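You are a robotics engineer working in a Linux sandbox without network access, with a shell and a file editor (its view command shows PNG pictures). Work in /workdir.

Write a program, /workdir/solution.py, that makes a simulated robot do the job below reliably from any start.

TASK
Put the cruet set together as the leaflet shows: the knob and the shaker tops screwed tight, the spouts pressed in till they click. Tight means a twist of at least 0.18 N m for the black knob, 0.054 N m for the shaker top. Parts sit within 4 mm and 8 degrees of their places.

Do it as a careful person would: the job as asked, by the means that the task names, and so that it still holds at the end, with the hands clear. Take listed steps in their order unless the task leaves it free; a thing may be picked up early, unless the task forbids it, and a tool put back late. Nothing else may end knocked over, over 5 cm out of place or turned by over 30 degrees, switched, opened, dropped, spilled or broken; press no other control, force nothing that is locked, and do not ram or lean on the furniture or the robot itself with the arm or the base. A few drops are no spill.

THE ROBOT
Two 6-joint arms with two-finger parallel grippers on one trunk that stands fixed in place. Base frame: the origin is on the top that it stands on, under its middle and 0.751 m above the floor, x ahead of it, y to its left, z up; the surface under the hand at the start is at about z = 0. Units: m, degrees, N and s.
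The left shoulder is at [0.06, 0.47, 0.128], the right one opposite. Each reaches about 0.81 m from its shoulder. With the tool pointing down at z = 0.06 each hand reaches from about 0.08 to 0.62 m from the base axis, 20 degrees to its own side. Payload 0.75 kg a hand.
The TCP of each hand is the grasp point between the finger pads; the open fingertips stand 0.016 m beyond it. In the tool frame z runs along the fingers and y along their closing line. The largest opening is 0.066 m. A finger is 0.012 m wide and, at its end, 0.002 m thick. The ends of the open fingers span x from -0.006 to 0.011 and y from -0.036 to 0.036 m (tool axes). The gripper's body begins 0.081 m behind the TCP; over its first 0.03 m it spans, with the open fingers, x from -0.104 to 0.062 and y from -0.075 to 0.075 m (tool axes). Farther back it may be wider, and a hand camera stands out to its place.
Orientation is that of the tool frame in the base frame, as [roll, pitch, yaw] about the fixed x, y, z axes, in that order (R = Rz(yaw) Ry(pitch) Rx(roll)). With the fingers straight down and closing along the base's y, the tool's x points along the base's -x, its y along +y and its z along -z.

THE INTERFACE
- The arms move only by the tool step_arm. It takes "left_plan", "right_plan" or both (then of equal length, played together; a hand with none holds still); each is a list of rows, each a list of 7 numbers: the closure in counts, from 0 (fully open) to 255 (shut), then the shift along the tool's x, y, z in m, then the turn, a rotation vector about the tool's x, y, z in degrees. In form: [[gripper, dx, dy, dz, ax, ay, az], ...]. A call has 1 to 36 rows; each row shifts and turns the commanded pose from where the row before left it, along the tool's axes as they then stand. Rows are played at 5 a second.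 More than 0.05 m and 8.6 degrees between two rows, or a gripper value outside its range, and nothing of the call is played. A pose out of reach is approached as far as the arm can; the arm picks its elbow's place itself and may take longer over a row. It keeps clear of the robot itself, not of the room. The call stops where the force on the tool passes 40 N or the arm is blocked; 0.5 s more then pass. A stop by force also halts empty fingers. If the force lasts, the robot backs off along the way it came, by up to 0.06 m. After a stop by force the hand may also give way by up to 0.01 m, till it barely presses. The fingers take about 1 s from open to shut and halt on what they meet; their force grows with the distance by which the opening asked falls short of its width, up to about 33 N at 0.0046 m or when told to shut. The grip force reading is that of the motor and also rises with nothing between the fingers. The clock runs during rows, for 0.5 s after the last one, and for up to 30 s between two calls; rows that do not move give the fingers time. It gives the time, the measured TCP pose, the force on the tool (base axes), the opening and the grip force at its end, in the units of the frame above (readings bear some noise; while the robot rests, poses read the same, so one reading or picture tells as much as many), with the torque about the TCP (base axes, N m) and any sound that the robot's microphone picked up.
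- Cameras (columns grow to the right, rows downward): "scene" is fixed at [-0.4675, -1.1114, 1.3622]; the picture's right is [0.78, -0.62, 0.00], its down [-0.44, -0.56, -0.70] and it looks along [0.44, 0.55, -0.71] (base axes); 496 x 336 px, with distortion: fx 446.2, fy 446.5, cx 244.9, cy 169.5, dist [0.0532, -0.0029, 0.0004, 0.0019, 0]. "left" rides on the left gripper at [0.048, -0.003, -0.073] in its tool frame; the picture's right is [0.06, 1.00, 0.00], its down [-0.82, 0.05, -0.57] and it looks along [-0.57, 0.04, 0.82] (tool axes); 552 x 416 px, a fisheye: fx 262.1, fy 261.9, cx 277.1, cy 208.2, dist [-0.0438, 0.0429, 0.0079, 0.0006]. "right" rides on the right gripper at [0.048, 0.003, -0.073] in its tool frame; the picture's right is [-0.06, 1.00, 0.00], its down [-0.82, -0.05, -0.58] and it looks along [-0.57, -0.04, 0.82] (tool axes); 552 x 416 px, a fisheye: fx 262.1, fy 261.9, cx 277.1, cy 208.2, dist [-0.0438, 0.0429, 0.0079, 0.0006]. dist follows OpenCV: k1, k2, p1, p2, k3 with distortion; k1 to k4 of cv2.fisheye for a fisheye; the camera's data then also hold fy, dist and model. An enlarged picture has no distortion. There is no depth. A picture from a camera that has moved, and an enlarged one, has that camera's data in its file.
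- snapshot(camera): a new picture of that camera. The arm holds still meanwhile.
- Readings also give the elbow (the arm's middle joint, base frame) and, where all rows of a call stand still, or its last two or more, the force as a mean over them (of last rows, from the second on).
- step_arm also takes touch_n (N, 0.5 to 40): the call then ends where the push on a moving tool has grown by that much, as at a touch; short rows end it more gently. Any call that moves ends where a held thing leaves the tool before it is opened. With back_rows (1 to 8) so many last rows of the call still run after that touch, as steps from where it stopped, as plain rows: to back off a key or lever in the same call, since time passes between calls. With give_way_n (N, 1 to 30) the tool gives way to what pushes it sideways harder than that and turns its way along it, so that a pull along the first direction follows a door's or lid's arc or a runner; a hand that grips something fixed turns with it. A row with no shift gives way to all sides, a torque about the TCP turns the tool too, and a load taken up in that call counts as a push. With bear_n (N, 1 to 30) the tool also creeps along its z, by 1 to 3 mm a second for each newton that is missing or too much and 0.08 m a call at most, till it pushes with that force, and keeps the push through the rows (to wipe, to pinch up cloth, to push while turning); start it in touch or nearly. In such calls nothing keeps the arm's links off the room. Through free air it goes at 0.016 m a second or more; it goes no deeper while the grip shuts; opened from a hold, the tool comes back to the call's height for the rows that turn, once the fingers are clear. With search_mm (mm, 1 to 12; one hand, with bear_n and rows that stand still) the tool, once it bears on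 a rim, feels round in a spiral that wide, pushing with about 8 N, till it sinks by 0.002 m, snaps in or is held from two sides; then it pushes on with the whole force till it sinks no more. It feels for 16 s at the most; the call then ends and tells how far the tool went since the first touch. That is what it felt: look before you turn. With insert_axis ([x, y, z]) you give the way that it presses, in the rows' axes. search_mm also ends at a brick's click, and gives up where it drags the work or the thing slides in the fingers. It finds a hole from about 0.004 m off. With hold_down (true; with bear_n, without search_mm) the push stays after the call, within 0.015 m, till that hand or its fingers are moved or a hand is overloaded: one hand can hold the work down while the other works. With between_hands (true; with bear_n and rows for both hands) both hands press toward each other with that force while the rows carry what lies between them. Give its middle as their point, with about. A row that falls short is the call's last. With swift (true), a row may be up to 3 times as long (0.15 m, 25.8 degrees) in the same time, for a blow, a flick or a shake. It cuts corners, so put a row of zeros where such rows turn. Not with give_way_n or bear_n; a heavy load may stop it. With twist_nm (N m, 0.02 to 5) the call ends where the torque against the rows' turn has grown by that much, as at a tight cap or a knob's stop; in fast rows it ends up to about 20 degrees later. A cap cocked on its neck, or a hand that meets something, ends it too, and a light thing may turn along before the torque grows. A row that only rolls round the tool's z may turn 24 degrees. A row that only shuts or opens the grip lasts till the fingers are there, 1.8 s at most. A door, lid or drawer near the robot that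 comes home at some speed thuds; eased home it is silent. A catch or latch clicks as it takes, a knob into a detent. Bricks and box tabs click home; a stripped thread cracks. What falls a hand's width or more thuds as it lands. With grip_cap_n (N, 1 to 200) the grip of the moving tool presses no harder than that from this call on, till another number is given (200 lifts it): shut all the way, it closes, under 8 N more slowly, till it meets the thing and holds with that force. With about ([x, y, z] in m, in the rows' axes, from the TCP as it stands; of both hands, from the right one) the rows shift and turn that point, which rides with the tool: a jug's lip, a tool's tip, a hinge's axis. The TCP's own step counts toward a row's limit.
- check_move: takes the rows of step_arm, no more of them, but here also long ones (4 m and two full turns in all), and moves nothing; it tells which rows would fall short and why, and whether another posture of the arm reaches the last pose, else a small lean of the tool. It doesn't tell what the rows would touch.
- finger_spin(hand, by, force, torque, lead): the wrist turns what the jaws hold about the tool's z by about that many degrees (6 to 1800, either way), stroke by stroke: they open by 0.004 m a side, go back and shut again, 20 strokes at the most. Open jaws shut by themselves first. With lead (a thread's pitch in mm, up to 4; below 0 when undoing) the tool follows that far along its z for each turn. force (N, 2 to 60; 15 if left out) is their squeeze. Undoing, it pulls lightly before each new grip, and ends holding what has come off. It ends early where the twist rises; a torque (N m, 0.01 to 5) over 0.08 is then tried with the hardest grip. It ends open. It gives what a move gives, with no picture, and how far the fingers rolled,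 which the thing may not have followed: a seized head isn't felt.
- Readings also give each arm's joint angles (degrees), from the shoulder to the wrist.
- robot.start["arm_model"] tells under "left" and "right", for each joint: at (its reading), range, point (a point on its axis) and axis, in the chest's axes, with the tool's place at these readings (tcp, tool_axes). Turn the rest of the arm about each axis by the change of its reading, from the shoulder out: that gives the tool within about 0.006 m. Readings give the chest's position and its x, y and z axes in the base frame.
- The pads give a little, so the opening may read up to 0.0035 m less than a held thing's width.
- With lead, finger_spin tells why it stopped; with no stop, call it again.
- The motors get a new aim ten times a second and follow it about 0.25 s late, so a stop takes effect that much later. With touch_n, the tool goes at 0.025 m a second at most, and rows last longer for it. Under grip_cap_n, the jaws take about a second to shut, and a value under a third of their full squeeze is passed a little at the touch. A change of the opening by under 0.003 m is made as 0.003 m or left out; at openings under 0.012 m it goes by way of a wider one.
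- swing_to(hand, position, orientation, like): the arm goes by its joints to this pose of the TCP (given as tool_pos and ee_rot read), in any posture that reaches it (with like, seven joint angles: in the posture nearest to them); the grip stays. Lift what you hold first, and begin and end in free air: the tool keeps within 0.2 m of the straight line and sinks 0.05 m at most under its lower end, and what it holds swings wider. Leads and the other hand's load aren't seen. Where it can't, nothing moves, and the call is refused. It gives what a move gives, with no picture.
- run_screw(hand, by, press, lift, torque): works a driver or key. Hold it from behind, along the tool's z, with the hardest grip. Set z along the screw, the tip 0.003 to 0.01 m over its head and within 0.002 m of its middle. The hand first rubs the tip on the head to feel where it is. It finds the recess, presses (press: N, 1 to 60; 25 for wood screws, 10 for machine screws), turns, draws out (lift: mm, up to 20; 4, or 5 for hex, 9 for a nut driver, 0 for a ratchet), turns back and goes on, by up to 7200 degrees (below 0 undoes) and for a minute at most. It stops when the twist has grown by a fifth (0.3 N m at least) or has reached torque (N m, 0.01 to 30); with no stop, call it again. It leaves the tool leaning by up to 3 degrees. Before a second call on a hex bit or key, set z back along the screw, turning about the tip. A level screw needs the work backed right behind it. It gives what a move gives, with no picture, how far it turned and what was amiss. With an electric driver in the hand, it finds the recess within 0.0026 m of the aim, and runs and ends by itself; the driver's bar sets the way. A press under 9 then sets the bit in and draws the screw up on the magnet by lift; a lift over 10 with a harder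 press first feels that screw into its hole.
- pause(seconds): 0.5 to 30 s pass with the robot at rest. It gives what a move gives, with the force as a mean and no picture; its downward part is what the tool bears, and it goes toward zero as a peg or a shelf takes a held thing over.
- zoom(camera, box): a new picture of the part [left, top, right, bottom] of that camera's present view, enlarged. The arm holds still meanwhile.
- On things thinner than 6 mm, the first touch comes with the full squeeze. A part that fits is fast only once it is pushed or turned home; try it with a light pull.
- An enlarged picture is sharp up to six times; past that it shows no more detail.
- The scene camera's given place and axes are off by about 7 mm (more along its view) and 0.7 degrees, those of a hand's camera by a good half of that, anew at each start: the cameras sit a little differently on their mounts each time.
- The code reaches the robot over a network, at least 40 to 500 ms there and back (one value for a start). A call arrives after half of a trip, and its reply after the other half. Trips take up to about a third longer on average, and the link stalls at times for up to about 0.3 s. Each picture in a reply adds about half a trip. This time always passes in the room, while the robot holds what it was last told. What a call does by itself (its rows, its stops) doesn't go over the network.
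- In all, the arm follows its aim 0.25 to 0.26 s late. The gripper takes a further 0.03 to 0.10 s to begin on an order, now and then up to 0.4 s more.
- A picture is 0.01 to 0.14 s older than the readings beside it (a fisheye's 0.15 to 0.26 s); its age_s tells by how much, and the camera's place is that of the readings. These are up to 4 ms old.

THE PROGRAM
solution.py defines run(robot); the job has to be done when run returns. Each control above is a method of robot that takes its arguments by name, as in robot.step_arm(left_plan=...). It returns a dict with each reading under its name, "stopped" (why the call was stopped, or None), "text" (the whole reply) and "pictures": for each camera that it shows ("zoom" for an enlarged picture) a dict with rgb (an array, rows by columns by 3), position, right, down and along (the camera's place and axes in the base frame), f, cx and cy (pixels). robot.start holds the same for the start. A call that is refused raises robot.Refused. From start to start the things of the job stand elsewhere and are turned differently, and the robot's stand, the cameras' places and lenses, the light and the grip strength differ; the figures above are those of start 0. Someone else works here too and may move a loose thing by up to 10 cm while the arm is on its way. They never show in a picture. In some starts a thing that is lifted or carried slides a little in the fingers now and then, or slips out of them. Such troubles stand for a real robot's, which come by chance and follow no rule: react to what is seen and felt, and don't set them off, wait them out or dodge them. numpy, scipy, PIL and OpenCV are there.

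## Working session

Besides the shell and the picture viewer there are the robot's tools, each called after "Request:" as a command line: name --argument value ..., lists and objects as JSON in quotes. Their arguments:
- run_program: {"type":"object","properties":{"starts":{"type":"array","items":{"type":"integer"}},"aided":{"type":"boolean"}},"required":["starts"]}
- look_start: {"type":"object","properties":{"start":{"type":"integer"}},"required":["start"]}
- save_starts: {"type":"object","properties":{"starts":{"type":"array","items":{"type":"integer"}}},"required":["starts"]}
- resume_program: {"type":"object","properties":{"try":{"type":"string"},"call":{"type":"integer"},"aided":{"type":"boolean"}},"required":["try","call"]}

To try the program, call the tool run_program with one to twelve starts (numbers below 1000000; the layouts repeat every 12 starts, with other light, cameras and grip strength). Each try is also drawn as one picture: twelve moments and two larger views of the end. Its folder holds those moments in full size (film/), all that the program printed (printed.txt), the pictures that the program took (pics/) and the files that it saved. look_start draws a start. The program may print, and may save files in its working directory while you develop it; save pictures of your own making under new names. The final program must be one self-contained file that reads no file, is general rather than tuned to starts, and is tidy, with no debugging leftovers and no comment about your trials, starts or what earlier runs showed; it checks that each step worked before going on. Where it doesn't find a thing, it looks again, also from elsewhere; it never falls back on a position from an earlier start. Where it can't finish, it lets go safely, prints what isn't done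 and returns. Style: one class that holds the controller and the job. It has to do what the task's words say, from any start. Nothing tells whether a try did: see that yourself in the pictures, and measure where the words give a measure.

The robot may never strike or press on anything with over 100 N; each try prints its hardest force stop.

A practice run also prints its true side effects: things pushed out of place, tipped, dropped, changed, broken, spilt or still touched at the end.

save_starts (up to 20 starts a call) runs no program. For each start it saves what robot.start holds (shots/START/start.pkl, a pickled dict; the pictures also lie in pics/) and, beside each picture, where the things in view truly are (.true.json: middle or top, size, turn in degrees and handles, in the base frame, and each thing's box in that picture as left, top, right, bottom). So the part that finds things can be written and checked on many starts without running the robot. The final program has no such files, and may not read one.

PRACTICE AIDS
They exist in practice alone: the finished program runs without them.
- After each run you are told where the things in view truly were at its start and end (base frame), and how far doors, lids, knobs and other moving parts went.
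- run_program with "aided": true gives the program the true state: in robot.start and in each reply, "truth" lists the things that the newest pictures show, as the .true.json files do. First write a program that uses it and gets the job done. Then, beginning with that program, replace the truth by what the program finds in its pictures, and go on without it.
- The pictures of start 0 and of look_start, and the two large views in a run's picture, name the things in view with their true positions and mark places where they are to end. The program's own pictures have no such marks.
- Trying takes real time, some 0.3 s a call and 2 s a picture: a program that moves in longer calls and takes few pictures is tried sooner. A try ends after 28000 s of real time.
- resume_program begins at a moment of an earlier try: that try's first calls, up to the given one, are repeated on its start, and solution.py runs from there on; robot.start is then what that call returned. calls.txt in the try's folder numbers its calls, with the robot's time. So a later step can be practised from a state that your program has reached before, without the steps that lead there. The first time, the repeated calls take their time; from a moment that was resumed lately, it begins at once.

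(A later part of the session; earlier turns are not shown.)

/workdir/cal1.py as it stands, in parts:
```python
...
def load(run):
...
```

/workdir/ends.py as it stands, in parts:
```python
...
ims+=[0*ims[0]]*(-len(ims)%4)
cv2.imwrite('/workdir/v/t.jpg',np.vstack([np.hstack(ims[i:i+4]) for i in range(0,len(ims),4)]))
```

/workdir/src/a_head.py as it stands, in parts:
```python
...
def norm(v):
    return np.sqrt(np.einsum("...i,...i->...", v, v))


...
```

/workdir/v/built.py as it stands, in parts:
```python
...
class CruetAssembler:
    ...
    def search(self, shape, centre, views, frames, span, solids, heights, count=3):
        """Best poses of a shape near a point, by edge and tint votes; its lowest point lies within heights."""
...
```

```bash
cd /workdir && sed -n 300,460p src/f_handle.py; cat dev.py
```

```text
    def set_down(self, arm, position, frame):
        thing = arm.held.thing
        self.carry(arm, position + 0.012 * UP, frame)
        self.move_straight(arm, *self.tool_for(arm, position - MM * UP, frame), 0.003, free=False)
        self.release(arm)
        thing.position = np.r_[thing.position[:2], position[2]]
        thing.frame = turn_onto(thing.frame[:, 2], frame[:, 2]) @ thing.frame

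    def park(self, arm):
        """Set the held thing down on a free patch of a board, upright if the grasp allows."""
        thing, shape = arm.held.thing, arm.held.thing.shape
        solids = self.scenery([thing.name])
        spots = np.vstack([self.things[name].position + self.random.uniform((-0.1, -0.085, 0.01), (0.1, 0.085, 0.01), (60, 3))
                           @ self.things[name].frame.T for name in BOARDS])
        room = distance_to(solids[solids[:, 2] > 0.008], spots + 0.01 * UP, 0.1) - 0.15 * norm(spots - arm.shoulder)
        for lying, spot in itertools.product((False, True)[:1 + shape.turned], spots[np.argsort(-room)[:12]]):
            yaw = self.random.uniform(0, 2 * np.pi)
            frame = frame_along(heading(yaw)) if lying else turn_about(2, yaw)
            position = spot - frame @ shape.middle * [1, 1, 0] - UP * (shape.hull @ frame[2]).min()
            frame = self.plan_release(arm, Record(position=position, frame=frame), 0.02)
            raised = Record(shape=shape, position=position + 0.006 * UP, frame=frame)
            if frame is not None and self.overlap(raised, solids) < -0.004:
                return self.set_down(arm, position, frame)
        self.put_down_here(arm)

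    def put_down_here(self, arm):
        """Lower the held thing straight down until it or the hand is about to touch, and let go."""
        position, frame = self.pose(arm)
        path, slack = inverse(arm, position - np.arange(0, position[2], 0.003)[:, None] * UP, frame)
        clear = (self.clearance(arm, path, self.moving_balls(arm), self.obstacles(arm)) > 0) & (slack > -3 * DEG)
        self.follow(arm, path[:np.argmin(np.r_[clear, False]) + 1], free=False)
        self.release(arm)

    # ------------------------------------------------------------------ putting parts in place

    def register(self, views, thing):
        """Correct pictures from one camera pose so that a thing lies in them where it is believed to be."""
        views[0].slack = scatter(2.2)
        fit = self.refine(thing, views[:1], self.scenery([thing.name]), 1.2 * MM, belief(0.01, 0.01))
        if fit.support < 0.3 or fit.tally[0, 1] < 8:
            return []
        for view in views:
            view.centre, view.slack = view.centre - fit.shifts[0][0], fit.shifts[0][1] + scatter(0.1)
        return views

    def sight_in(self, arm, seat):
        """Measure where the held part hangs against its seat, from two sides."""
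        part, views = arm.held.thing, []
        mouth = seat.position + seat.depth * seat.frame[:, 2]
        if part.name == "rack":
            mouth = mouth + RACK_PLATE * UP
        points = np.vstack([mouth + 0.012 * heading(np.arange(6) * np.pi / 3) + height * UP for height in (-0.004, 0.022)])
        solids = self.scenery([part.name, seat.carrier.name])
        for camera in [arm] * part.shape.turned + [arm.other] * 3:
            worth = self.from_a_new_side(views, mouth, 0.3 * part.shape.turned)
            if camera is not arm and not self.go_and_see(camera, points, worth, solids, 0.2):
                break
            pictures = [self.zoom(camera, mouth + 0.005 * UP, 0.036)]
            if part.shape.reach > 0.03 and camera is not arm:
                pictures.append(self.zoom(camera, middle_of(part), part.shape.reach + 0.008))
            views += self.register(pictures, seat.carrier)
            if views:
                fit = self.refine(part, views, self.scenery([part.name]), 1.2 * MM, belief(3, 1.2), 0.006)
                if fit.support < 0.64 and part.shape.turned and camera is not arm:
                    wide = self.refine(part, views, self.scenery([part.name]), 2 * MM, belief(9, 3), 0.016)
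                    fit = wide if wide.support > fit.support + 0.04 else fit
                lever = np.hstack([np.eye(3), skew(middle_of(fit) - mouth)])[:2]
                exact = np.linalg.eigvalsh(lever @ fit.spread @ lever.T).max() < (0.65 * MM) ** 2
                if exact and camera is not arm and fit.support > (0.53 if part.shape.turned else 0.4):
                    self.shift_thing(part, np.zeros(3), fit.frame @ part.frame.T, self.pose(arm)[0])
                    self.hold(arm, part)
                    seat.position = seat.position + part.position - fit.position
                    return
        raise Setback("the %s cannot be seen over its place" % part.name)

    def line_up(self, arm, name):
        """Bring the held part exactly over its seat; returns the seat, turned as the part is."""
        seat = self.seat_of(name)
        seat.frame = self.plan_release(arm, seat, seat.depth + HOVER)
        rise = seat.depth + (HOVER if arm.held.thing.shape.turned else 3 * HOVER)
        self.carry(arm, seat.position + rise * UP, seat.frame)
        self.sight_in(arm, seat)
        self.steer(arm, *self.tool_for(arm, seat.position + (seat.depth + 0.004) * UP, seat.frame), MM, point=arm.held.position)
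        return seat

    @staticmethod
    def height_over(arm, seat):
        return (arm.held.thing.position - seat.position) @ seat.frame[:, 2]

    def lower(self, arm, seat, height, step):
        """Lower the held part to a height over its seat; returns by how much it falls short."""
        self.move_straight(arm, *self.tool_for(arm, seat.position + height * seat.frame[:, 2], seat.frame), step, free=False)
        return self.height_over(arm, seat) - height

    def circle(self, arm, seat, height, radius):
        """Rub the held part once round a small circle while aiming at a height over its seat."""
        position, frame = self.tool_for(arm, seat.position + height * seat.frame[:, 2], seat.frame)
        around = np.vstack([heading(self.random.uniform(0, 2 * np.pi) + np.arange(10) * np.pi / 4), np.zeros(3)]) * radius
        self.follow(arm, inverse(arm, position + around, frame)[0], free=False)

    def square_up(self, arm, seat, height):
        """Turn the held part to match its seat again; it may have turned between the pads on its way down the rod."""
        part = arm.held.thing
        position, frame = part.position, part.frame
        self.check_grip(arm)
        part.position, part.frame = position, turn(turn_vector(part.frame @ frame.T) * UP) @ frame
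        self.hold(arm, part)
        self.lower(arm, seat, height, 0.004)

    def feed(self, arm, seat, goal, enough=0.0):
        """Lower the held part to a height over its seat in short steps, and rub it round where it catches above enough."""
        part = arm.held.thing
        while (height := self.height_over(arm, seat)) > goal + 2 * MM:
            stride = 0.009 if height > seat.depth - 0.02 else 0.014
            caught = self.lower(arm, seat, max(height - stride, goal - 2.5 * MM), 0.004) > 2.2 * MM
            height = self.height_over(arm, seat)
            for radius, deeper in RUBS:
                if caught and height > goal + 2 * MM:
                    self.circle(arm, seat, height - deeper, radius)
                    caught = self.height_over(arm, seat) > max(height - 2.2 * MM, goal + 2 * MM)
            if caught and self.height_over(arm, seat) > max(goal + 2 * MM, enough):
                raise Setback("the %s does not go into its place" % part.name)
            if caught:
                return
            if height < seat.depth - 2 * MM:
                offset = part.position - seat.position
                seat.position += 0.5 * (offset - seat.frame[:, 2] * (offset @ seat.frame[:, 2]))

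    def press_in(self, part, seat):
        """Push a part down ever harder till it is home, clicks or cannot be pushed harder; tells whether it clicked."""
        if (arm := self.holder_of(part)) and part.shape.name == "spout" and arm.grasp.height < NOZZLE_FOOT:
            self.release(arm)
            self.see_in_seat(part)
        if not self.holder_of(part):
            grasp = self.first_grasp(part)
            self.reach_for(part, grasp, grasp.retreat, belief(2, 1))
            self.grip(part, grasp, GRIP_FORCE)
        arm, push, clicked, spare = self.holder_of(part), 6, False, 3
        self.set_opening(arm, 0, grip_cap_n=HARD_GRIP)
        stroke = self.begin_stroke(arm)
        while push < 37 and spare and not clicked and self.reply[arm.name + "_ft_force"][2] < 32:
            height = self.height_over(arm, seat)
            stroke.position[2] = self.pose(arm)[0][2]
            self.swing(stroke, 0.0, push)
            clicked = "snap" in str(self.reply.get("heard"))
            if part.name == "liner" and self.height_over(arm, seat) > max(height - 3 * MM, MM):
                self.wring(stroke, seat, push)
            if self.height_over(arm, seat) > height - 4 * MM:
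                push += 3
            spare -= part.shape.name != "spout" and self.height_over(arm, seat) < 2 * MM
        self.follow(arm, [self.joints(arm)], free=False)
        if self.height_over(arm, seat) > STARTED[part.shape.name]:
            raise Setback("the %s cannot be pressed in" % part.name)
        return clicked


# ---- development harness (not part of the final program)
import re, os, sys, pickle, json, time, traceback, copy
np.set_printoptions(precision=1, suppress=True, linewidth=190)
cv2.setNumThreads(1)
NAMES={'cruet stand':'stand','holed rack':'rack','wooden stem':'stem','white collar':'collar','oil bottle':'oil','vinegar bottle':'vinegar','salt caster':'salt','pepper caster':'pepper','sugar caster':'sugar','mustard pot':'pot','blue liner':'liner','mustard lid':'lid','mustard dipper':'dipper','black knob':'knob','pouring spout':'spout','shaker top':'top'}
def short_text(r): return ' '.join(l for l in r['text'].split('\n') if not re.match(r'(left|right)_|time_s|chest|truth', l))[:300]
class Dev(CruetAssembler):
    def __init__(self, robot):
        self.ncall = 0; self.truth = {}; self.trace = []; self.page = 0; self.out = open('out.txt', 'w'); self.events = []; self.t0 = robot.start['time_s']
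        self.note_truth(robot.start); self.resumed = os.path.exists('/workdir/resume.txt') and robot.start['time_s'] > 1
        if self.resumed:
            self.__dict__.update(pickle.load(open(open('/workdir/resume.txt').read().strip(), 'rb'))); self.robot = robot; self.page = 0
            self.__dict__.pop('views', None); self.__dict__.setdefault('setbacks', 0); self.__dict__.setdefault('unseen', UNSEEN[:0])
            if isinstance(self.fixtures, list): self.fixtures = np.vstack(self.fixtures + [SURROUNDS])
            self.fitted = [n for n in self.fitted if n != 'stand']
            for t in self.things.values(): t.shape = SHAPES[t.shape.name]
            for a in self.arms:
                if a.held: a.held.__dict__.setdefault('engaged', False)
        else:
            super().__init__(robot)
    def note_truth(self, reply):
        seen = {}
        for t in reply.get('truth') or []: seen.setdefault(NAMES.get(t['name'], t['name']), []).append(t)
        for n, L in seen.items():
            old = [u for u in self.truth.get(n, []) if n in ('top', 'spout') and all(norm(np.array(u['centre']) - t['centre']) > .02 for t in L)]
            self.truth[n] = (L + old)[:{'top': 3, 'spout': 2}.get(n, 1) + 2 * (n in ('top', 'spout'))]
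    def true_off(self, thing):
        L = self.truth.get(thing.shape.name)
        if not L: return ''
        t = min(L, key=lambda t: norm(middle_of(thing) - t['centre'])); return 'TRUE %s tilt %s' % ((t['centre'] - middle_of(thing)) / MM, t.get('tilt'))
    def true_seat(self, name):
        if 'stand' not in self.truth or shape_of(name).name not in self.truth: return ''
        s = self.truth['stand'][0]; F = turn_about(2, (s['yaw'] + 90) * DEG); p = np.array(s['centre']) - F @ SHAPES['stand'].middle; n = name
        while n != 'stand': p = p + F @ STEPS[n].place; n = STEPS[n].carrier
        p = p + F @ shape_of(name).middle; t = min(self.truth[shape_of(name).name], key=lambda t: norm(p - t['centre']))
        return '%s %s t%s' % (name, np.round((t['centre'] - p) / MM).astype(int).tolist(), t.get('tilt'))
    def say(self, *a):
        print('[%d %.0fs c%.0f]' % (self.ncall, self.reply['time_s'], time.process_time()), *a, file=self.out, flush=True)
    def call(self, name, **k):
        self.ncall += 1
        if self.reply['time_s'] - self.t0 > globals().get('CAP', 4500): self.say('TIME CAP'); raise KeyboardInterrupt
        r = super().call(name, **k); self.note_truth(r)
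        if r.get('heard'): self.say('SOUND', r['heard'])
        if r.get('stopped') or 'out of reach' in r['text']:
            self.say('STOP', name, sys._getframe(3).f_code.co_name, sys._getframe(4).f_code.co_name, r.get('stopped'), '|', short_text(r), *[self.pose(a)[0] / MM for a in self.arms])
        return r
    def make_view(self, arm, picture):
        v = super().make_view(arm, picture)
        rec = {**vars(v), 'rgb': None, 'arm': arm.name, 'postures': [(a.name, r, o) for a, r, o in v.postures], 'key': (tuple(np.round(picture['position'], 4)), round(picture['cx'], 1)), 'call': self.ncall, 'truth': copy.deepcopy(self.truth)}
        v.call = self.ncall; pickle.dump(rec, open('views.pkl', 'ab')); return v
    def checkpoint(self, tag):
        state = {k: v for k, v in self.__dict__.items() if k not in ('robot', 'out', 'resumed', 'trace', 'events', 't0')}
        state['reply'] = {k: v for k, v in self.reply.items() if k != 'pictures'}
        pickle.dump(state, open('ck_%04d_%s.pkl' % (self.ncall, tag.replace(' ', '')), 'wb')); self.flush_trace()
    def picture(self, view, fit, solids, shift=0, size=240):
        sh = fit.shape; c = middle_of(fit); rad = sh.reach * 1.3 + .008
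        if view.dist is None:
            rays = bearings(view, np.array([[276., 276], [276, 0], [0, 276], [276, 552], [552, 276]])) @ view.frame.T; r2 = np.tan(angle_between(rays[1:], rays[0]).mean()) * norm(c - view.centre)
            if r2 < rad: c = view.centre + rays[0] * norm(c - view.centre); rad = r2
        ax = frame_along(c - view.centre); m = np.linspace(-rad, rad, size); P = c - m[None, :, None] * ax[:, 0] - m[:, None, None] * ax[:, 1]
        im = (255 * (self.sample(view.rgb, project(view, P))[:, :, ::-1] / 255.) ** .7).astype(np.uint8).copy()
        p = self.seen_outline(fit, view, solids)[0] + shift
        l = (p - view.centre) @ ax; uv = -l[:, :2] / l[:, 2:] * norm(c - view.centre) / rad * (size - 1) / 2 + (size - 1) / 2
        for q in uv: cv2.circle(im, tuple(np.round(q * 16).astype(int).tolist()), 14, (255, 0, 255), -1, cv2.LINE_AA, 4)
        return im
    def show(self, fit, views, solids, tag, last=9):
        for v, (sft, _), t in list(zip(views, fit.shifts, fit.tally))[-last:]:
            im = self.picture(v, fit, solids, sft)
            cv2.putText(im, '%d %s %s %s %.2f' % (self.ncall, tag, fit.shape.name, v.arm.name[0], t[0] / (t[1] + 1e-9)), (2, 11), 0, .4, (0, 255, 255), 1)
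            os.makedirs('tr', exist_ok=True); cv2.imwrite('tr/%04d_%04d_%s.jpg' % (self.ncall, self.page, tag), im, [1, 88]); self.page += 1
    def flush_trace(self): pass
    def refine(self, thing, views, solids, *a, **k):
        fit = super().refine(thing, views, solids, *a, **k); who = sys._getframe(1).f_code.co_name
        if who == 'look_again': who = sys._getframe(2).f_code.co_name
        if who in ('fit_near', '<listcomp>'): self.last_fit = (views, solids)
        elif who in ('slid_fits', 'fit_in_seat'): pass
        elif who not in ('<genexpr>', 'find_boards', 'forget_moved'):
            self.show(fit, views, solids, who[:8], 2 if who == 'sight_in' else 9)
            self.say('  ', who, thing.shape.name, 'sup %.2f n %.0f' % (fit.support, fit.tally[:, 1].sum()), 'd', (middle_of(fit) - middle_of(thing)) / MM, 'rot', turn_vector(fit.frame @ thing.frame.T) / DEG, 'sh', norm(np.array([u[0] for u in fit.shifts])) / MM, 'sd', np.sqrt(np.diag(fit.spread))[:3] / MM)
        return fit
    def fit_in_seat(self, part, seat, views):
        fit = super().fit_in_seat(part, seat, views); self.__dict__.pop('last_fit', None); self.show(fit, views, self.scenery([part.name]), 'see_in')
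        self.say('   see_in_seat', part.shape.name, 'sup %.2f n %.0f' % (fit.support, fit.tally[:, 1].sum()), 'd', (fit.position - seat.position) / MM); return fit
    def fit_near(self, shape, centre, *a, **k):
        fit = super().fit_near(shape, centre, *a, **k); who = sys._getframe(1).f_code.co_name
        if fit is not None:
            views, solids = self.__dict__.pop('last_fit')
            if who != 'candidates':
                self.show(fit, views, solids, who[:8])
                self.say('  ', who, shape.name, 'merit %.2f lead %.2f sup %.2f' % (fit.merit, getattr(fit, 'lead', 0), fit.support), 'd', (middle_of(fit) - centre) / MM, 'tilt %.0f' % (angle_between(fit.frame[:, 2], UP) / DEG), self.true_off(fit))
        elif who != 'candidates': self.say('  ', who, shape.name, 'NO VIEWS')
        return fit
    def take_stock(self, names, *a):
        known = set(self.things); super().take_stock(names, *a)
        self.say('STOCK missing', self.missing(names), ', '.join('%s %.0f' % (n, 100 * t.merit) for n, t in self.things.items() if n not in known))
        for n, t in self.things.items():
            if n not in known and self.truth.get(t.shape.name) and min(norm(middle_of(t) - u['centre']) for u in self.truth[t.shape.name]) > .02 and t.shape.name != 'top': self.say('WRONG', n, middle_of(t) / MM, self.true_off(t))
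    def calibrate(self, views):
        marks = super().calibrate(views); self.say('errors', *[a.errors[:6] / DEG for a in self.arms], len(marks))
        if os.path.exists('/workdir/keep_views'): pickle.dump({**{k: v for k, v in self.__dict__.items() if k not in ('robot', 'out', 'reply')}, 'views': views, 'marks': marks}, open('survey.pkl', 'wb'))
        return marks
    def search_for(self, names, arms):
        if self.missing(names): self.say('SEARCH', names)
        super().search_for(names, arms)
    def survey(self):
        if not self.resumed: super().survey(); self.checkpoint('survey')
    def place_stand(self):
        if not self.fitted: self.say('===== stand'); super().place_stand(); self.checkpoint('stand')
    def fit_part(self, name):
        self.say('=====', name, self.setbacks); super().fit_part(name); self.say('DONE', name, self.true_seat(name)); self.checkpoint(name)
        if name == globals().get('LAST'): raise KeyboardInterrupt
    def persist(self, task, *a):
        def guarded(*a):
            try: return task(*a)
            except Setback: raise
            except Exception as e: self.say('CRASH', traceback.format_exc()[-700:]); raise Setback('crash') from None
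        return super().persist(guarded, *a)
    def report(self, setback):
        self.say('SETBACK', setback, '@', '>'.join(f.name for f in traceback.extract_tb(setback.__traceback__)[3:])); self.checkpoint('setback'); super().report(setback)
    def pick(self, thing, g):
        self.say('pick', thing.name, g.arm.name, 'lean', g.lean, 'h %.0f touch %.0f merit %.2f' % (g.height / MM, g.touch / MM, g.merit), 'at', thing.position / MM, 'z', (thing.frame @ g.frame)[:, 2] * 10)
        super().pick(thing, g); self.say('  width %.1f force %.1f' % (g.arm.opening / MM, self.reply[g.arm.name + '_finger_force']))
    def lower(self, arm, seat, height, step):
        r = super().lower(arm, seat, height, step); t = arm.held.thing
        self.say('  lower to %.1f short %.1f' % (height / MM, r / MM), 'off', (t.position - seat.position)[:2] / MM, 'F', self.reply[arm.name + '_ft_force']); return r
    def circle(self, arm, seat, height, radius):
        super().circle(arm, seat, height, radius); t = arm.held.thing; r = self.height_over(arm, seat) - height
        self.say('  circle %.1f at %.1f short %.1f' % (radius / MM, height / MM, r / MM), 'off', (t.position - seat.position)[:2] / MM, 'F', self.reply[arm.name + '_ft_force']); return r
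    def steer(self, arm, position, frame, *a, **k):
        n = self.ncall; super().steer(arm, position, frame, *a, **k); self.say('  steer', self.ncall - n, (self.pose(arm)[0] - position) / MM)
    def swing(self, stroke, angle, push=0.0, wobble=0.0):
        r = super().swing(stroke, angle, push, wobble); t = stroke.arm.held and stroke.arm.held.thing
        if t and t.shape.name not in THREADS:
            if push and t.name == 'liner': self.say('  push %d angle %.0f h %.1f' % (push, angle / DEG, (t.position - self.seat_of(t.name).position)[2] / MM), 'F', self.reply[stroke.arm.name + '_ft_force'])
            return r
        if push: self.events.append(int(round(r * 100))); self.fz = self.reply[stroke.arm.name + '_ft_force'][2]
        elif stroke.arm.held: self.say('  stroke %.0f' % (angle / DEG), self.events, 'off', (stroke.arm.held.thing.position - stroke.axis) / MM, 'Fz', getattr(self, 'fz', 0)); self.events = []
        return r
    def plan_strokes(self, part):
        g = super().plan_strokes(part); self.say('  strokes', g.arm.name, 'lean', g.lean, 'h %.0f touch %.0f stroke %.0f' % (g.height / MM, g.touch / MM, g.stroke / DEG)); return g
    def plan_handover(self, thing, first, seconds):
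        p = super().plan_handover(thing, first, seconds)
        self.say('  handover', first.arm.name, first.lean, 'h %.0f' % (first.height / MM), '->', p and (p.grasp.lean, round(p.grasp.height / MM), forward(first.arm, p.posture)[0] / MM)); return p
    def see_in_seat(self, name):
        r = super().see_in_seat(name); self.say('  seen height %.1f' % (r / MM)); return r
    def press_in(self, part, seat):
        z = part.position[2]; n = self.ncall; r = super().press_in(part, seat); self.say('  pressed', r, 'sank %.1f' % ((z - part.position[2]) / MM), 'to %.1f' % ((part.position - seat.position)[2] / MM), self.ncall - n); return r
    def check_grip(self, arm):
        t = arm.held.thing; p, f = middle_of(t), t.frame; super().check_grip(arm)
        if norm(middle_of(t) - p) > .003 or norm(turn_vector(t.frame @ f.T)) > 3 * DEG: self.say('  SLID', t.name, (middle_of(t) - p) / MM, turn_vector(t.frame @ f.T) / DEG, self.true_off(t))
    def find_route(self, arm, goal, margin, manner="plain"):
        r = super().find_route(arm, goal, margin, manner)
        if manner == "creeping":
            self.say('  CREEP', arm.name, sys._getframe(1).f_code.co_name, sys._getframe(3).f_code.co_name, 'room %.2f' % r.room, 'ends', self.clearance(arm, np.array([self.joints(arm), goal]), self.moving_balls(arm), self.obstacles(arm)) / MM)
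            self.goal = (arm.name, goal, margin); self.checkpoint('creep')
        return r
    def park(self, arm):
        self.say('PARK', arm.held.thing.name); super().park(arm)
    def film(self, arm, centre, radius, tag=''):
        v = self.zoom(arm, centre, radius); cv2.imwrite('film_%04d_%s.jpg' % (self.ncall, tag), v.rgb[:, :, ::-1]); return v
def harness(body):
    def run(robot):
        d = Dev(robot)
        try: body(d)
        except KeyboardInterrupt: pass
        except Exception: d.say('CRASH', traceback.format_exc()[-900:])
        d.say('END fitted', len(d.fitted), '; '.join(s for s in map(d.true_seat, d.fitted) if re.search(r'[3-9]\d*[],]|\d\d|t[4-9]', s[s.find('['):]))); d.checkpoint('end')
    return run
```

```bash
cd /workdir && head -c 1500 runs/061_start116/calls.txt; echo; ls runs/061_start116/pics | grep png | tr '\n' ' ' | sed 's/.png//g' | cut -c1-6000; cat runs/061_start116/pics/$(ls runs/061_start116/pics | grep zoom.*json | tail -1)
```

```text
1 1.6 s step_arm
2 3.4 s step_arm
3 4.5 s swing_to
4 7.5 s step_arm
5 8.3 s swing_to
6 11.9 s step_arm
7 12.0 s snapshot
8 14.4 s step_arm
9 14.5 s snapshot
10 18.1 s step_arm
11 18.2 s snapshot
12 21.5 s step_arm
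13 21.6 s snapshot
14 26.0 s step_arm
15 26.1 s snapshot
16 30.2 s step_arm
17 30.3 s snapshot
18 32.9 s step_arm
19 33.0 s snapshot
20 35.8 s step_arm
21 35.9 s snapshot
22 38.5 s step_arm
23 38.6 s snapshot
24 41.5 s step_arm
25 44.9 s step_arm
26 45.0 s snapshot
27 48.3 s step_arm
28 48.4 s snapshot
29 54.1 s step_arm
30 54.2 s snapshot
31 59.1 s step_arm
32 59.2 s snapshot
33 61.7 s step_arm
34 61.8 s snapshot
35 65.8 s step_arm
36 65.9 s snapshot
37 71.4 s step_arm
38 71.5 s snapshot
39 75.0 s step_arm
40 75.1 s snapshot
41 79.4 s step_arm
42 79.5 s snapshot
43 82.0 s step_arm
44 114.4 s step_arm
45 114.5 s zoom
46 119.2 s step_arm
47 119.3 s zoom
48 122.5 s step_arm
49 122.7 s zoom
50 129.4 s step_arm
51 129.5 s zoom
52 132.9 s step_arm
53 133.0 s zoom
54 137.4 s step_arm
55 137.5 s zoom
56 141.3 s step_arm
57 141.4 s zoom
58 146.6 s step_arm
59 146.7 s zoom
60 151.9 s step_arm
61 152.0 s zoom
62 155.2 s step_arm
63 155.3 s zoom
64 159.6 s step_arm
65 159.6 s zoom
66 162.1 s step_arm
67 162.2 s zoom
68 165.5 s step_arm
69 165.6 s zoom
70 171.3 s step_arm
71 171.4 s zoom
72 175.4 s step_arm
73 175.5 s zoom
74 180.7 s step_arm
75 180.8 s zoom
76 189.4 s step_arm
77 189.5 s zoom
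78 209.3 s step_arm
79 209.4 s snapshot
80 212.5 s step_arm
81 212.6 s snapshot
82 21
000_left 000_right 000_scene 008_left 011_left 013_left 016_left 018_left 021_left 023_left 026_left 028_left 032_right 035_right 038_right 040_right 043_right 046_right 049_right 051_right 054_right 058_zoom 060_zoom 063_zoom 066_zoom 068_zoom 071_zoom 073_zoom 076_zoom 078_zoom 081_zoom 083_zoom 085_zoom 088_zoom 090_zoom 093_zoom 095_zoom 098_zoom 1000_zoom 1003_left 1005_left 1007_left 1010_left 1012_left 1014_left 1016_left 1018_left 101_right 1020_left 1023_zoom 1025_zoom 1027_zoom 1029_zoom 1031_zoom 1033_zoom 1035_zoom 1037_zoom 103_right 1040_right 1042_right 1044_right 1046_right 1048_right 1050_right 1052_right 1054_right 1056_right 105_right 1060_zoom 1062_zoom 1064_zoom 1066_zoom 1068_zoom 1070_zoom 1073_left 1075_left 1077_left 1079_left 1081_left 1083_left 1085_left 1087_left 1089_left 108_right 1091_left 1094_zoom 1096_zoom 1098_zoom 1100_zoom 1103_zoom 1106_zoom 1108_right 110_right 1110_right 1112_right 1114_right 1116_right 1118_right 1120_right 1122_right 1125_zoom 1127_zoom 1129_zoom 112_right 1131_zoom 1134_zoom 1137_left 1139_left 1141_left 1143_left 1145_left 1147_left 1149_left 1151_left 1153_left 1156_zoom 1158_zoom 115_right 1160_zoom 1163_zoom 1165_zoom 1167_zoom 1169_zoom 1171_zoom 1175_right 1177_right 1179_right 117_right 1181_right 1183_right 1185_right 1187_right 1189_right 1192_zoom 1194_zoom 1196_zoom 1198_zoom 1200_zoom 1202_zoom 1204_zoom 1206_zoom 1208_zoom 1210_left 1213_left 1215_left 1217_left 1219_left 121_zoom 1221_left 1223_left 1225_left 1227_left 1229_left 1232_zoom 1234_zoom 1236_zoom 1238_zoom 123_zoom 1240_zoom 1242_zoom 1244_zoom 1246_zoom 1248_zoom 1251_zoom 1253_zoom 1255_right 1257_right 1259_right 125_zoom 1261_right 1263_right 1265_right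 1268_right 1270_right 1272_right 1275_zoom 1277_zoom 1279_zoom 1282_left 1284_left 1286_left 1288_left 128_zoom 1290_left 1292_left 1294_left 1296_left 1298_left 1301_zoom 1303_zoom 1305_zoom 1307_zoom 1309_zoom 130_zoom 1311_zoom 1315_right 1317_right 1319_right 1321_right 1323_right 1325_right 1327_right 1330_right 1332_right 1335_zoom 1337_zoom 1339_zoom 133_zoom 1341_zoom 1343_zoom 1346_zoom 1348_zoom 1352_left 1354_left 1356_left 1358_left 1360_left 1362_left 1364_left 1366_left 1370_zoom 1372_zoom 1374_zoom 1377_zoom 1379_zoom 1381_zoom 1383_zoom 1388_zoom 1390_zoom 1392_right 1394_right 1396_right 1398_right 139_zoom 1400_right 1402_right 1404_right 1406_right 1409_left 1411_left 1413_left 1415_left 1417_left 1419_left 1421_left 1423_left 1425_left 1428_zoom 1430_zoom 1432_zoom 1434_zoom 1436_zoom 1438_zoom 1442_right 1444_right 1446_right 1448_right 144_right 1450_right 1452_right 1454_right 1456_right 1459_right 1461_right 1464_zoom 1466_zoom 1468_zoom 1471_zoom 1473_zoom 1475_zoom 1477_zoom 1481_left 1483_left 1485_left 1487_left 1489_left 148_right 1491_left 1493_left 1495_left 1497_left 1501_zoom 1503_zoom 1505_zoom 1507_zoom 1509_zoom 1511_zoom 1513_zoom 1515_zoom 1517_zoom 1523_zoom 1525_zoom 1527_right 1529_right 1531_right 1533_right 1535_right 1537_right 1539_right 1543_zoom 1545_zoom 1547_zoom 1549_zoom 1551_zoom 1555_left 1557_left 1559_left 155_right 1561_left 1563_left 1565_left 1567_left 1569_left 1572_zoom 1574_zoom 1576_zoom 1578_zoom 1581_right 1583_right 1585_right 1587_right 1589_right 1591_right 1593_right 1595_right 1597_right 1599_right 1603_zoom 1605_zoom 1607_zoom 1609_zoom 1611_zoom 1613_zoom 1615_zoom 1619_left 1621_left 1623_left 1625_left 1627_left 1629_left 1631_left 1633_left 1635_left 1637_left 163_right 1641_zoom 1643_zoom 1645_zoom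 1647_zoom 1649_zoom 1652_zoom 1655_zoom 165_right 172_zoom 175_zoom 178_zoom 180_zoom 182_zoom 184_zoom 188_left 193_left 197_left 200_zoom 201_zoom 204_zoom 205_zoom 220_left 227_zoom 229_zoom 231_zoom 233_zoom 236_zoom 239_zoom 244_left 246_left 248_zoom 250_zoom 251_zoom 269_zoom 271_zoom 274_zoom 276_zoom 278_zoom 281_zoom 286_zoom 288_zoom 290_zoom 293_zoom 301_zoom 303_zoom 305_zoom 307_zoom 309_zoom 313_zoom 318_zoom 320_zoom 322_zoom 324_zoom 340_zoom 354_zoom 366_zoom 377_zoom 390_zoom 402_zoom 413_zoom 429_zoom 431_zoom 433_zoom 435_zoom 437_zoom 439_zoom 441_zoom 444_zoom 451_right 454_right 456_zoom 458_zoom 459_zoom 469_zoom 471_zoom 474_zoom 476_zoom 478_zoom 482_zoom 487_right 490_right 492_zoom 494_zoom 495_zoom 497_zoom 498_zoom 507_zoom 509_zoom 511_zoom 513_zoom 515_zoom 519_right 521_right 523_right 525_right 527_right 529_right 531_right 533_right 535_right 538_zoom 541_zoom 543_zoom 545_zoom 547_zoom 549_zoom 551_zoom 553_zoom 555_left 557_left 559_left 561_left 563_left 565_left 567_left 570_left 572_left 575_zoom 577_zoom 579_zoom 581_zoom 583_zoom 585_zoom 587_zoom 589_zoom 593_right 595_right 597_right 599_right 601_right 603_right 605_right 607_right 609_right 612_zoom 614_zoom 616_zoom 618_zoom 621_zoom 623_zoom 625_zoom 627_zoom 629_zoom 632_left 634_left 636_left 638_left 640_left 642_left 644_left 646_left 648_left 650_left 655_zoom 657_zoom 659_zoom 661_zoom 664_zoom 666_zoom 668_zoom 670_zoom 673_zoom 676_zoom 678_right 680_right 682_right 684_right 686_right 688_right 690_right 692_right 695_zoom 697_zoom 699_zoom 701_zoom 703_left 705_left 707_left 709_left 712_left 714_left 716_left 718_left 721_zoom 723_zoom 725_zoom 727_zoom 730_right 732_right 734_right 736_right 738_right 740_right 742_right 744_right 746_right 748_right 752_zoom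 754_zoom 756_zoom 759_zoom 761_zoom 763_zoom 765_zoom 768_zoom 770_zoom 773_left 775_left 777_left 779_left 782_left 784_left 786_left 788_left 790_left 793_zoom 795_zoom 797_zoom 799_zoom 801_zoom 803_zoom 805_zoom 807_zoom 809_zoom 814_zoom 816_zoom 818_zoom 820_zoom 822_left 824_left 826_left 828_left 830_left 832_left 835_zoom 837_zoom 839_zoom 841_zoom 844_zoom 847_zoom 849_zoom 851_zoom 853_right 855_right 857_right 859_right 861_right 863_right 865_right 867_right 870_zoom 872_zoom 874_zoom 876_zoom 879_left 881_left 883_left 886_left 888_left 890_left 892_left 894_left 896_left 898_left 901_zoom 903_zoom 905_zoom 907_zoom 909_zoom 911_zoom 913_zoom 915_zoom 91
{"position": [0.3495, -0.2785, 0.2062], "right": [-0.4888, -0.8085, 0.3276], "down": [-0.0546, 0.4032, 0.9135], "along": [-0.8706, 0.4287, -0.2413], "f": 955.0, "cx": 346.8, "cy": 1009.8, "age_s": 0.154}
```

```bash
cd /workdir && cat > pm.py <<'E'
# pm.py RUNDIR lo-hi[,lo-hi] [regex] [size] [cols] -> v/t.jpg : montage of the pictures a try took
import sys,glob,cv2,numpy as np,re
d=sys.argv[1]; rs=[(list(map(int,r.split('-')))*2)[:2] for r in sys.argv[2].split(',')]
rx=sys.argv[3] if len(sys.argv)>3 else 'zoom'; s=int(sys.argv[4]) if len(sys.argv)>4 else 200; n=int(sys.argv[5]) if len(sys.argv)>5 else 7
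fs=sorted(glob.glob(f'/workdir/runs/{d}/pics/*.png'),key=lambda f:int(f.split('/')[-1].split('_')[0])); ims=[]
for f in fs:
    b=f.split('/')[-1]; k=int(b.split('_')[0])
    if any(lo<=k<=hi for lo,hi in rs) and re.search(rx,b):
        im=cv2.resize(cv2.imread(f),(s,s),interpolation=cv2.INTER_AREA); im=(255*(im/255.)**.7).astype(np.uint8)
        cv2.putText(im,b[:-4],(2,12),0,.45,(0,255,255),1); ims.append(im)
n=min(n,len(ims)); ims+=[0*ims[0]]*(-len(ims)%n)
cv2.imwrite('/workdir/v/t.jpg',np.vstack([np.hstack(ims[i:i+n]) for i in range(0,len(ims),n)]))
E
python3 pm.py 061_start116 507-629
```

```text
(no output)
```

View /workdir/v/t.jpg

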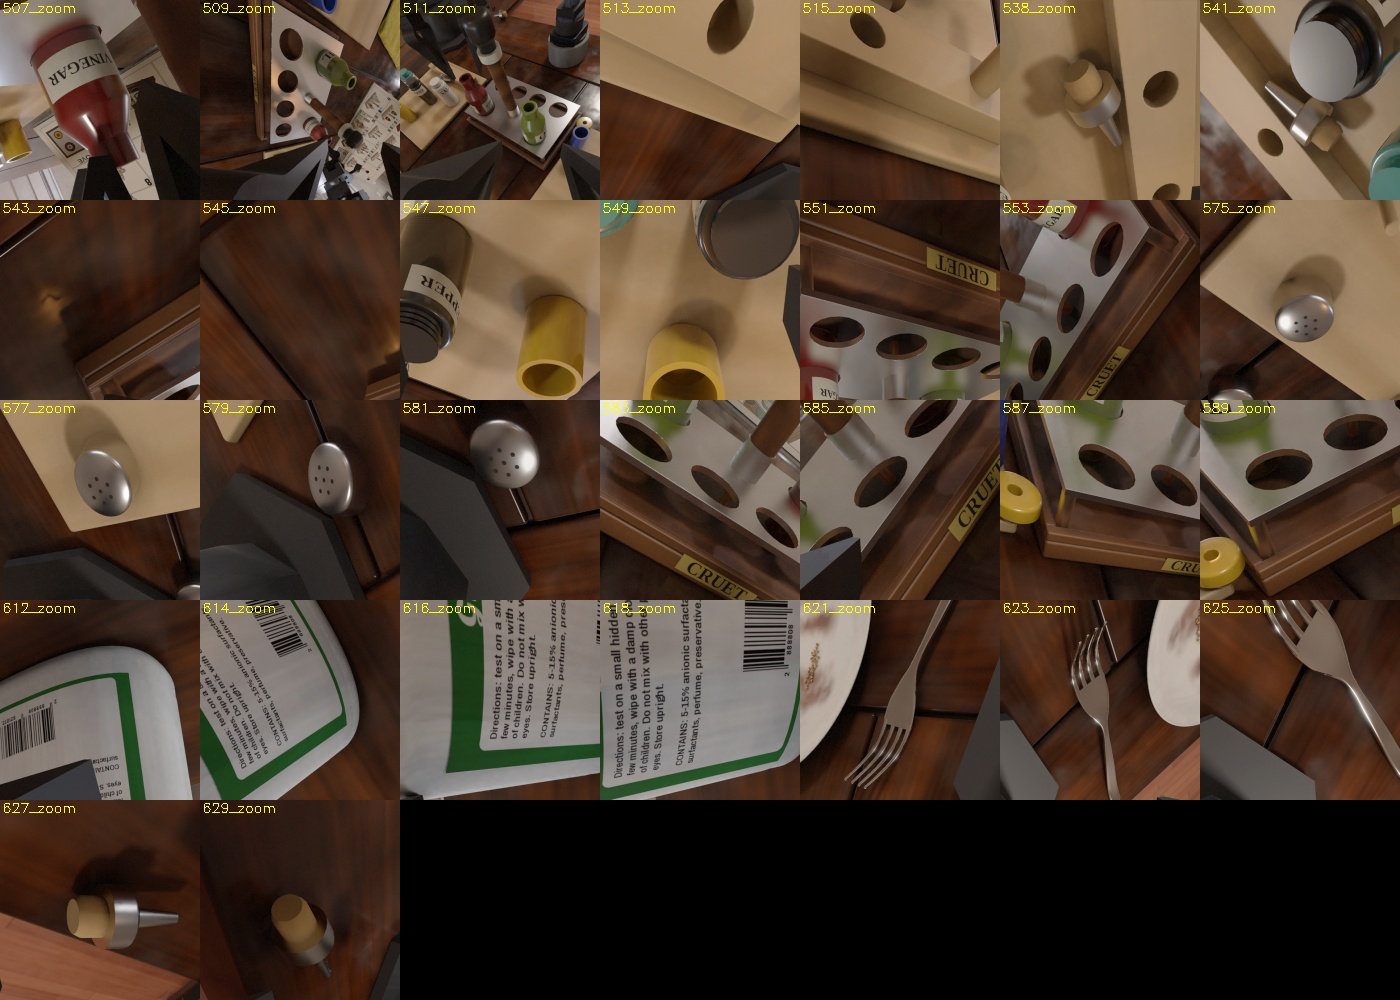

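```bash
cd /workdir && cat > tri.py <<'E'
import sys,json,numpy as np
d=sys.argv[1]; A=np.zeros((3,3)); b=np.zeros(3)
for a in sys.argv[2:]:
    n,*uv=a.split(':'); u,v=map(float,uv or (276,276))
    j=json.load(open(f'/workdir/runs/{d}/pics/{int(n):03d}_zoom.json'))
    r=np.array(j['along'])+(u-j['cx'])/j['f']*np.array(j['right'])+(v-j['cy'])/j['f']*np.array(j['down']); r/=np.linalg.norm(r)
    P=np.eye(3)-np.outer(r,r); A+=P; b+=P@j['position']
print(np.linalg.solve(A,b).round(3))
E
python3 tri.py 061_start116 627 629; python3 tri.py 061_start116 513 515;  python3 pm.py 061_start116 58-184 zoom 160 9; sed -n 40,197p src/a_head.py | head -60; cat src/a_world.py
```

```text
[-0.056 -0.286  0.003]
[ 0.208 -0.274  0.025]
LOAD_FRICTION = np.array([0.0, 0.32, 0.08, 0.0, 0.0, 0.0])
LINK_MASSES = (0.79, 0.32, 0.52)
PUSH_RATE = 2.5

# Survey poses: TCP x, y, z, then the tool's heading and lean in degrees.
SURVEY = {
    "left": [(0.21, 0.03, 0.26, 50, -20), (0.15, 0.16, 0.24, 70, -20), (0.40, 0.28, 0.20, 10, 25),
             (0.27, 0.42, 0.23, -30, -25), (0.44, 0.11, 0.21, -120, 40), (0.17, 0.15, 0.26, -140, -25),
             (0.33, 0.16, 0.22, -160, -20), (0.26, 0.36, 0.21, -120, -20), (0.28, 0.38, 0.20, -90, -5)],
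    "right": [(0.17, -0.17, 0.26, 10, -25), (0.15, -0.28, 0.21, 10, 35), (0.39, -0.32, 0.21, -140, -15),
              (0.23, -0.43, 0.25, -20, -25), (0.20, -0.42, 0.27, 10, -10), (0.33, -0.20, 0.23, 70, 50),
              (0.37, -0.19, 0.18, -170, -25), (0.35, -0.09, 0.25, 130, -25), (0.35, -0.49, 0.24, 40, -25)],
}
# Poses that show the table beside the robot and beyond the boards, where a thing may have rolled to.
OUTSKIRTS = {hand: [(x, y * side, z, yaw * side, lean) for x, y, z, yaw, lean in (
    (0.14, 0.22, 0.22, 175, -5), (0.12, 0.17, 0.24, 140, 0), (0.04, 0.25, 0.24, -150, -10), (-0.06, 0.25, 0.24, -90, -25),
    (-0.08, 0.27, 0.24, -20, -25), (0.44, 0.46, 0.21, 20, -5), (0.3, 0.45, 0.22, 80, -15), (0.5, 0.45, 0.21, -60, -15),
    (0.57, 0.53, 0.2, 45, 5), (0.58, 0.42, 0.2, 70, 10))]
    for hand, side in SIDE.items()}
# The parts of the table that are searched: lowest and highest x, lowest and highest y.
WORK_AREA, WHOLE_TABLE = (0.04, 0.56, -0.58, 0.58), (-0.12, 0.8, -0.86, 0.62)


def unit(v):
    v = np.asarray(v, float)
    return v / np.maximum(np.linalg.norm(v, axis=-1, keepdims=True), 1e-12)


def norm(v):
    return np.sqrt(np.einsum("...i,...i->...", v, v))


def dot(a, b):
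    return np.einsum("...i,...i->...", a, b)


def angle_between(a, b):
    return np.arccos(np.clip(dot(unit(a), unit(b)), -1, 1))


def turn(vector):
    """Rotation matrices of rotation vectors."""
    vector = np.asarray(vector, float)
    return Rotation.from_rotvec(vector.reshape(-1, 3)).as_matrix().reshape(vector.shape + (3,))


def turn_vector(matrix):
    return Rotation.from_matrix(matrix.reshape(-1, 3, 3)).as_rotvec().reshape(matrix.shape[:-1])


def turn_about(axis, angle):
    """Rotation matrices about coordinate axis 0, 1 or 2."""
    cos, sin = np.cos(angle), np.sin(angle)
    matrix = np.zeros(np.shape(angle) + (3, 3))
    i, j = (axis + 1) % 3, (axis + 2) % 3
    matrix[..., axis, axis] = 1
    matrix[..., i, i] = matrix[..., j, j] = cos
    matrix[..., j, i], matrix[..., i, j] = sin, -sin
    return matrix



# A solid is one row: centre (3), frame (9), half sizes (3), radius at the bottom and the top.
def box(low, high):
    low, high = np.array(low) * MM, np.array(high) * MM
    return np.r_[(low + high) / 2, np.eye(3).ravel(), (high - low) / 2, 0, 0]


def cone(bottom, top, radius, top_radius=None, at=(0, 0)):
    radii = [radius, radius if top_radius is None else top_radius]
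    return np.r_[np.r_[at, (bottom + top) / 2] * MM, np.eye(3).ravel(),
                 np.r_[0, 0, (top - bottom) / 2, radii] * MM]


def rod_between(start, end, radius):
    return np.r_[(start + end) / 2, frame_along(end - start).ravel(),
                 0, 0, norm(end - start) / 2, radius, radius]


def placed_solids(solids, position, frame):
    moved = np.array(solids, float)
    moved[:, :3] = position + moved[:, :3] @ frame.T
    moved[:, 3:12] = (frame @ moved[:, 3:12].reshape(-1, 3, 3)).reshape(-1, 9)
    return moved


def solid_distance(solid, points):
    local = (points - solid[:3]) @ solid[3:12].reshape(3, 3)
    half, (bottom, top) = solid[12:15], solid[15:]
    along = abs(local[..., 2]) - half[2]
    if bottom or top:
        slope = (top - bottom) / (2 * half[2])
        radius = (top + bottom) / 2 + slope * np.clip(local[..., 2], -half[2], half[2])
        across = (norm(local[..., :2]) - radius) / np.hypot(1, slope)
    else:
        x, y = abs(local[..., 0]) - half[0], abs(local[..., 1]) - half[1]
        across = np.where((x > 0) & (y > 0), np.hypot(x, y), np.maximum(x, y))
    return np.where((across > 0) & (along > 0), np.hypot(across, along), np.maximum(across, along))


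def distance_to(solids, points, limit):
    """Signed distance from each point to the nearest solid, exact up to the limit."""
    flat = points.reshape(-1, 3)
    nearest = np.full(len(flat), float(limit))
    if len(solids) and len(flat):
        extent = solids[:, 12:15] + solids[:, 15:].max(1)[:, None] * [1, 1, 0]
        extent = apply(abs(solids[:, 3:12]).reshape(-1, 3, 3), extent) + limit
        low, high = solids[:, :3] - extent, solids[:, :3] + extent
        x, y, z = np.ascontiguousarray(flat.T)
        for k in np.flatnonzero(((low < flat.max(0)) & (high > flat.min(0))).all(1)):
            near = np.flatnonzero((z < high[k, 2]) & (y > low[k, 1]) & (y < high[k, 1])
                                  & (x > low[k, 0]) & (x < high[k, 0]))
            if len(near):
                nearest[near] = np.minimum(nearest[near], solid_distance(solids[k], flat[near]))
    return nearest.reshape(points.shape[:-1])


def hidden_by(solids, eyes, points):
    """Which lines of sight from points to eyes pass through a solid, a little under its skin."""
    skin, hidden = 0.7 * MM, np.zeros(len(points), bool)
    sights = eyes - points
    halves = solids[:, 12:15] + solids[:, 15:].max(1)[:, None] * [1, 1, 0] - skin
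    offsets = solids[:, None, :3] - points
    share = np.clip(dot(offsets, sights) / dot(sights, sights), 0, 1)
    near = norm(offsets - share[..., None] * sights) < norm(halves)[:, None]
    for k in np.flatnonzero(near.any(1)):
        tried, frame = np.flatnonzero(near[k] & ~hidden), solids[k, 3:12].reshape(3, 3)
        start, way = -offsets[k, tried] @ frame, sights[tried] @ frame + 1e-12
        bounds = np.sort([(-halves[k] - start) / way, (halves[k] - start) / way], 0)
        enter, leave = np.maximum(bounds[0].max(1), 0), np.minimum(bounds[1].min(1), 1)
        hit = enter < leave
        if solids[k, 15:].any():
            closest = np.clip(-dot(start[:, :2], way[:, :2]) / dot(way[:, :2], way[:, :2]), enter, leave)
            probes = start + np.array([enter, closest, leave])[..., None] * way
            radius = np.interp(probes[..., 2], solids[k, 14] * np.array([-1, 1]), solids[k, 15:])
            hit &= (norm(probes[..., :2]) < radius - skin).any(0)
        hidden[tried] = hit
    return hidden


def finger_balls():
    """Balls (x, y, z, radius) that fill one finger, y counted from its tip's inner face."""
    balls = []
    for z in (14.5, 11, 7, 2, -4, -11, -20, -31, -44, -58):
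        inner = 0.095 * (16 - z)
        radius = (np.interp(z, [-45, -33, 6, 16], [27, 24, 5.5, 2.5]) - inner) / 2
        low = np.interp(z, [-45, -35, 0, 16], [-23, -19, -6, -1.5]) + radius
        high = np.interp(z, [-45, -35, 0, 16], [31, 23, 12, 8.5]) - radius
        balls += [(x, inner + radius, z, radius) for x in np.linspace(low, high, 3)]
    return np.array(balls) * MM


FINGER_BALLS = finger_balls()
BODY_BALLS = np.array(
    [(x, y, -85, 15) for x in (-7, 7) for y in range(-62, 63, 31)]
    + [(x, y, z, 8) for x in (-14, 14) for y in (-69, 69) for z in (-78, -92)]
    + [(32, 0, -82, 10), (52, 0, -80, 12), (-26, 0, -102, 14), (-45, 0, -114, 15), (-8, 0, -114, 28),
       (0, 0, -150, 34), (0, 0, -198, 40)]
    + [(x, y, z, 18) for x, z in ((-72, -118), (-92, -108)) for y in (-9, 9)]) * MM
HAND_SOLIDS = np.array([box((-23, -60, -72), (31, 60, 16)), box((-22, -76, -100), (64, 76, -70)),
                        box((-106, -24, -136), (22, 24, -92)), cone(-235, -130, 36)])
ROBOT_SOLIDS = np.array(
    [box((-2000, -2000, -200), (2000, 2000, 0)), cone(0, 95, 52),
     rod_between(np.array([0, 0, 0.07]), np.array([-0.17, 0, 0.64]), 0.025)]
    + [solid for y in (-470, 470) for solid in (cone(0, 12, 108, at=(60, y)), cone(0, 160, 68, at=(60, y)))])
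# The robot refuses to bring a hand, as its motors read it, this near to the arm's own base.
BASE_GUARD = {hand: cone(0, 60, 63, 78, at=(68, 470 * SIDE[hand])) for hand in HANDS}
GUARD_MARGIN = 0.031
# What the arms keep out of until the table has been looked at.
UNSEEN = np.array([box((60, -560, 0), (560, 560, 125)), box((170, -80, 0), (400, 80, 185)),
                   box((520, -300, 0), (800, 140, 130)), box((590, -300, 0), (800, 140, 275))])
# What lies round the work area, and the housings behind the arms' bases, are never looked at.
SURROUNDS = np.array([box((-300, -1200, 0), (500, -630, 300)), box((-300, 630, 0), (1200, 1200, 300)),
                      box((900, -1200, 0), (1200, 700, 300)),
                      box((-220, -630, 0), (-10, -330, 150)), box((-220, 330, 0), (-10, 630, 150))])


def hand_balls(opening):
    finger = FINGER_BALLS + [0, opening / 2, 0, 0]
    return np.vstack([finger, finger * [1, -1, 1, 1], BODY_BALLS])
```

View /workdir/v/t.jpg

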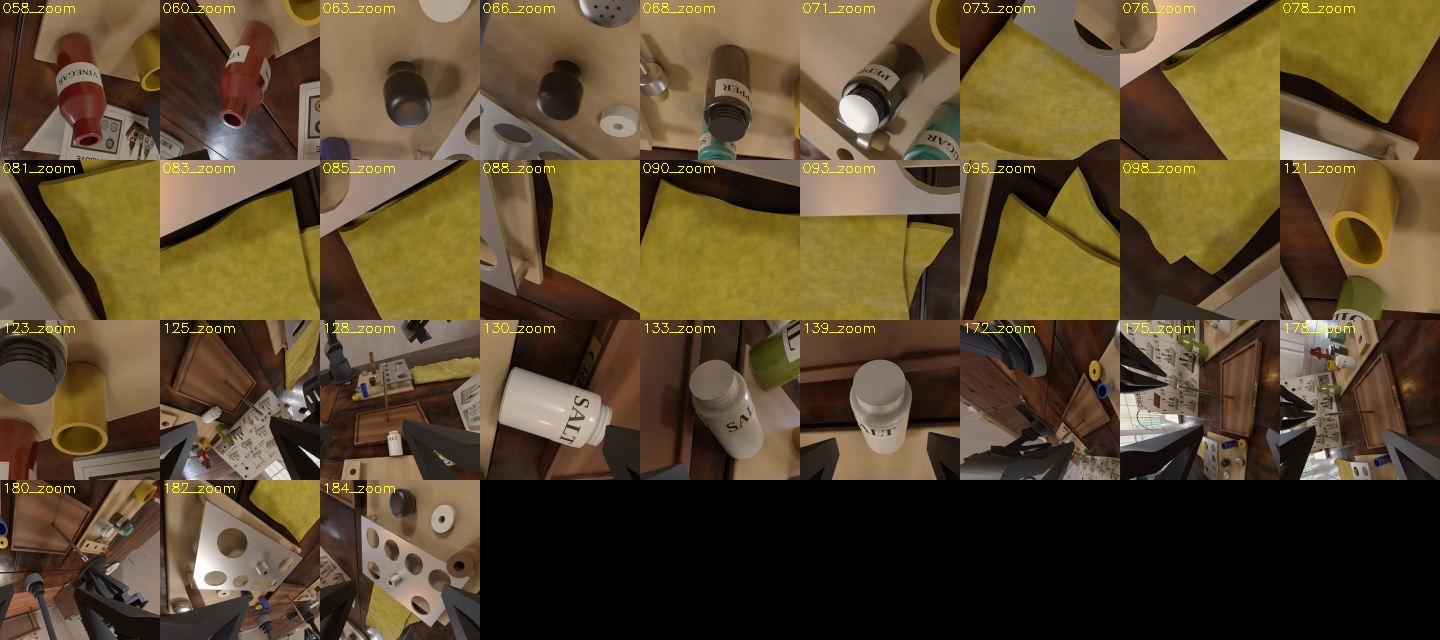

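```bash
cd /workdir && ls runs/061_start116/film; python3 - <<'E'
import cv2,glob,numpy as np
fs=sorted(glob.glob('/workdir/runs/061_start116/film/*.png'))
ims=[]
for f in fs[:12]:
    im=cv2.imread(f); 
    im=cv2.resize(im[150:336,60:400],None,fx=1.5,fy=1.5,interpolation=cv2.INTER_CUBIC); im=(255*(im/255.)**.7).astype(np.uint8)
    cv2.putText(im,f.split('/')[-1],(2,12),0,.45,(0,255,255),1); ims.append(im)
cv2.imwrite('/workdir/v/t.jpg',np.vstack([np.hstack(ims[i:i+3]) for i in range(0,12,3)]))
E
```

```text
00_0s.png
01_79s.png
02_175s.png
03_376s.png
04_732s.png
05_1004s.png
06_1375s.png
07_1701s.png
08_2325s.png
09_3190s.png
10_3536s.png
11_4116s.png
```

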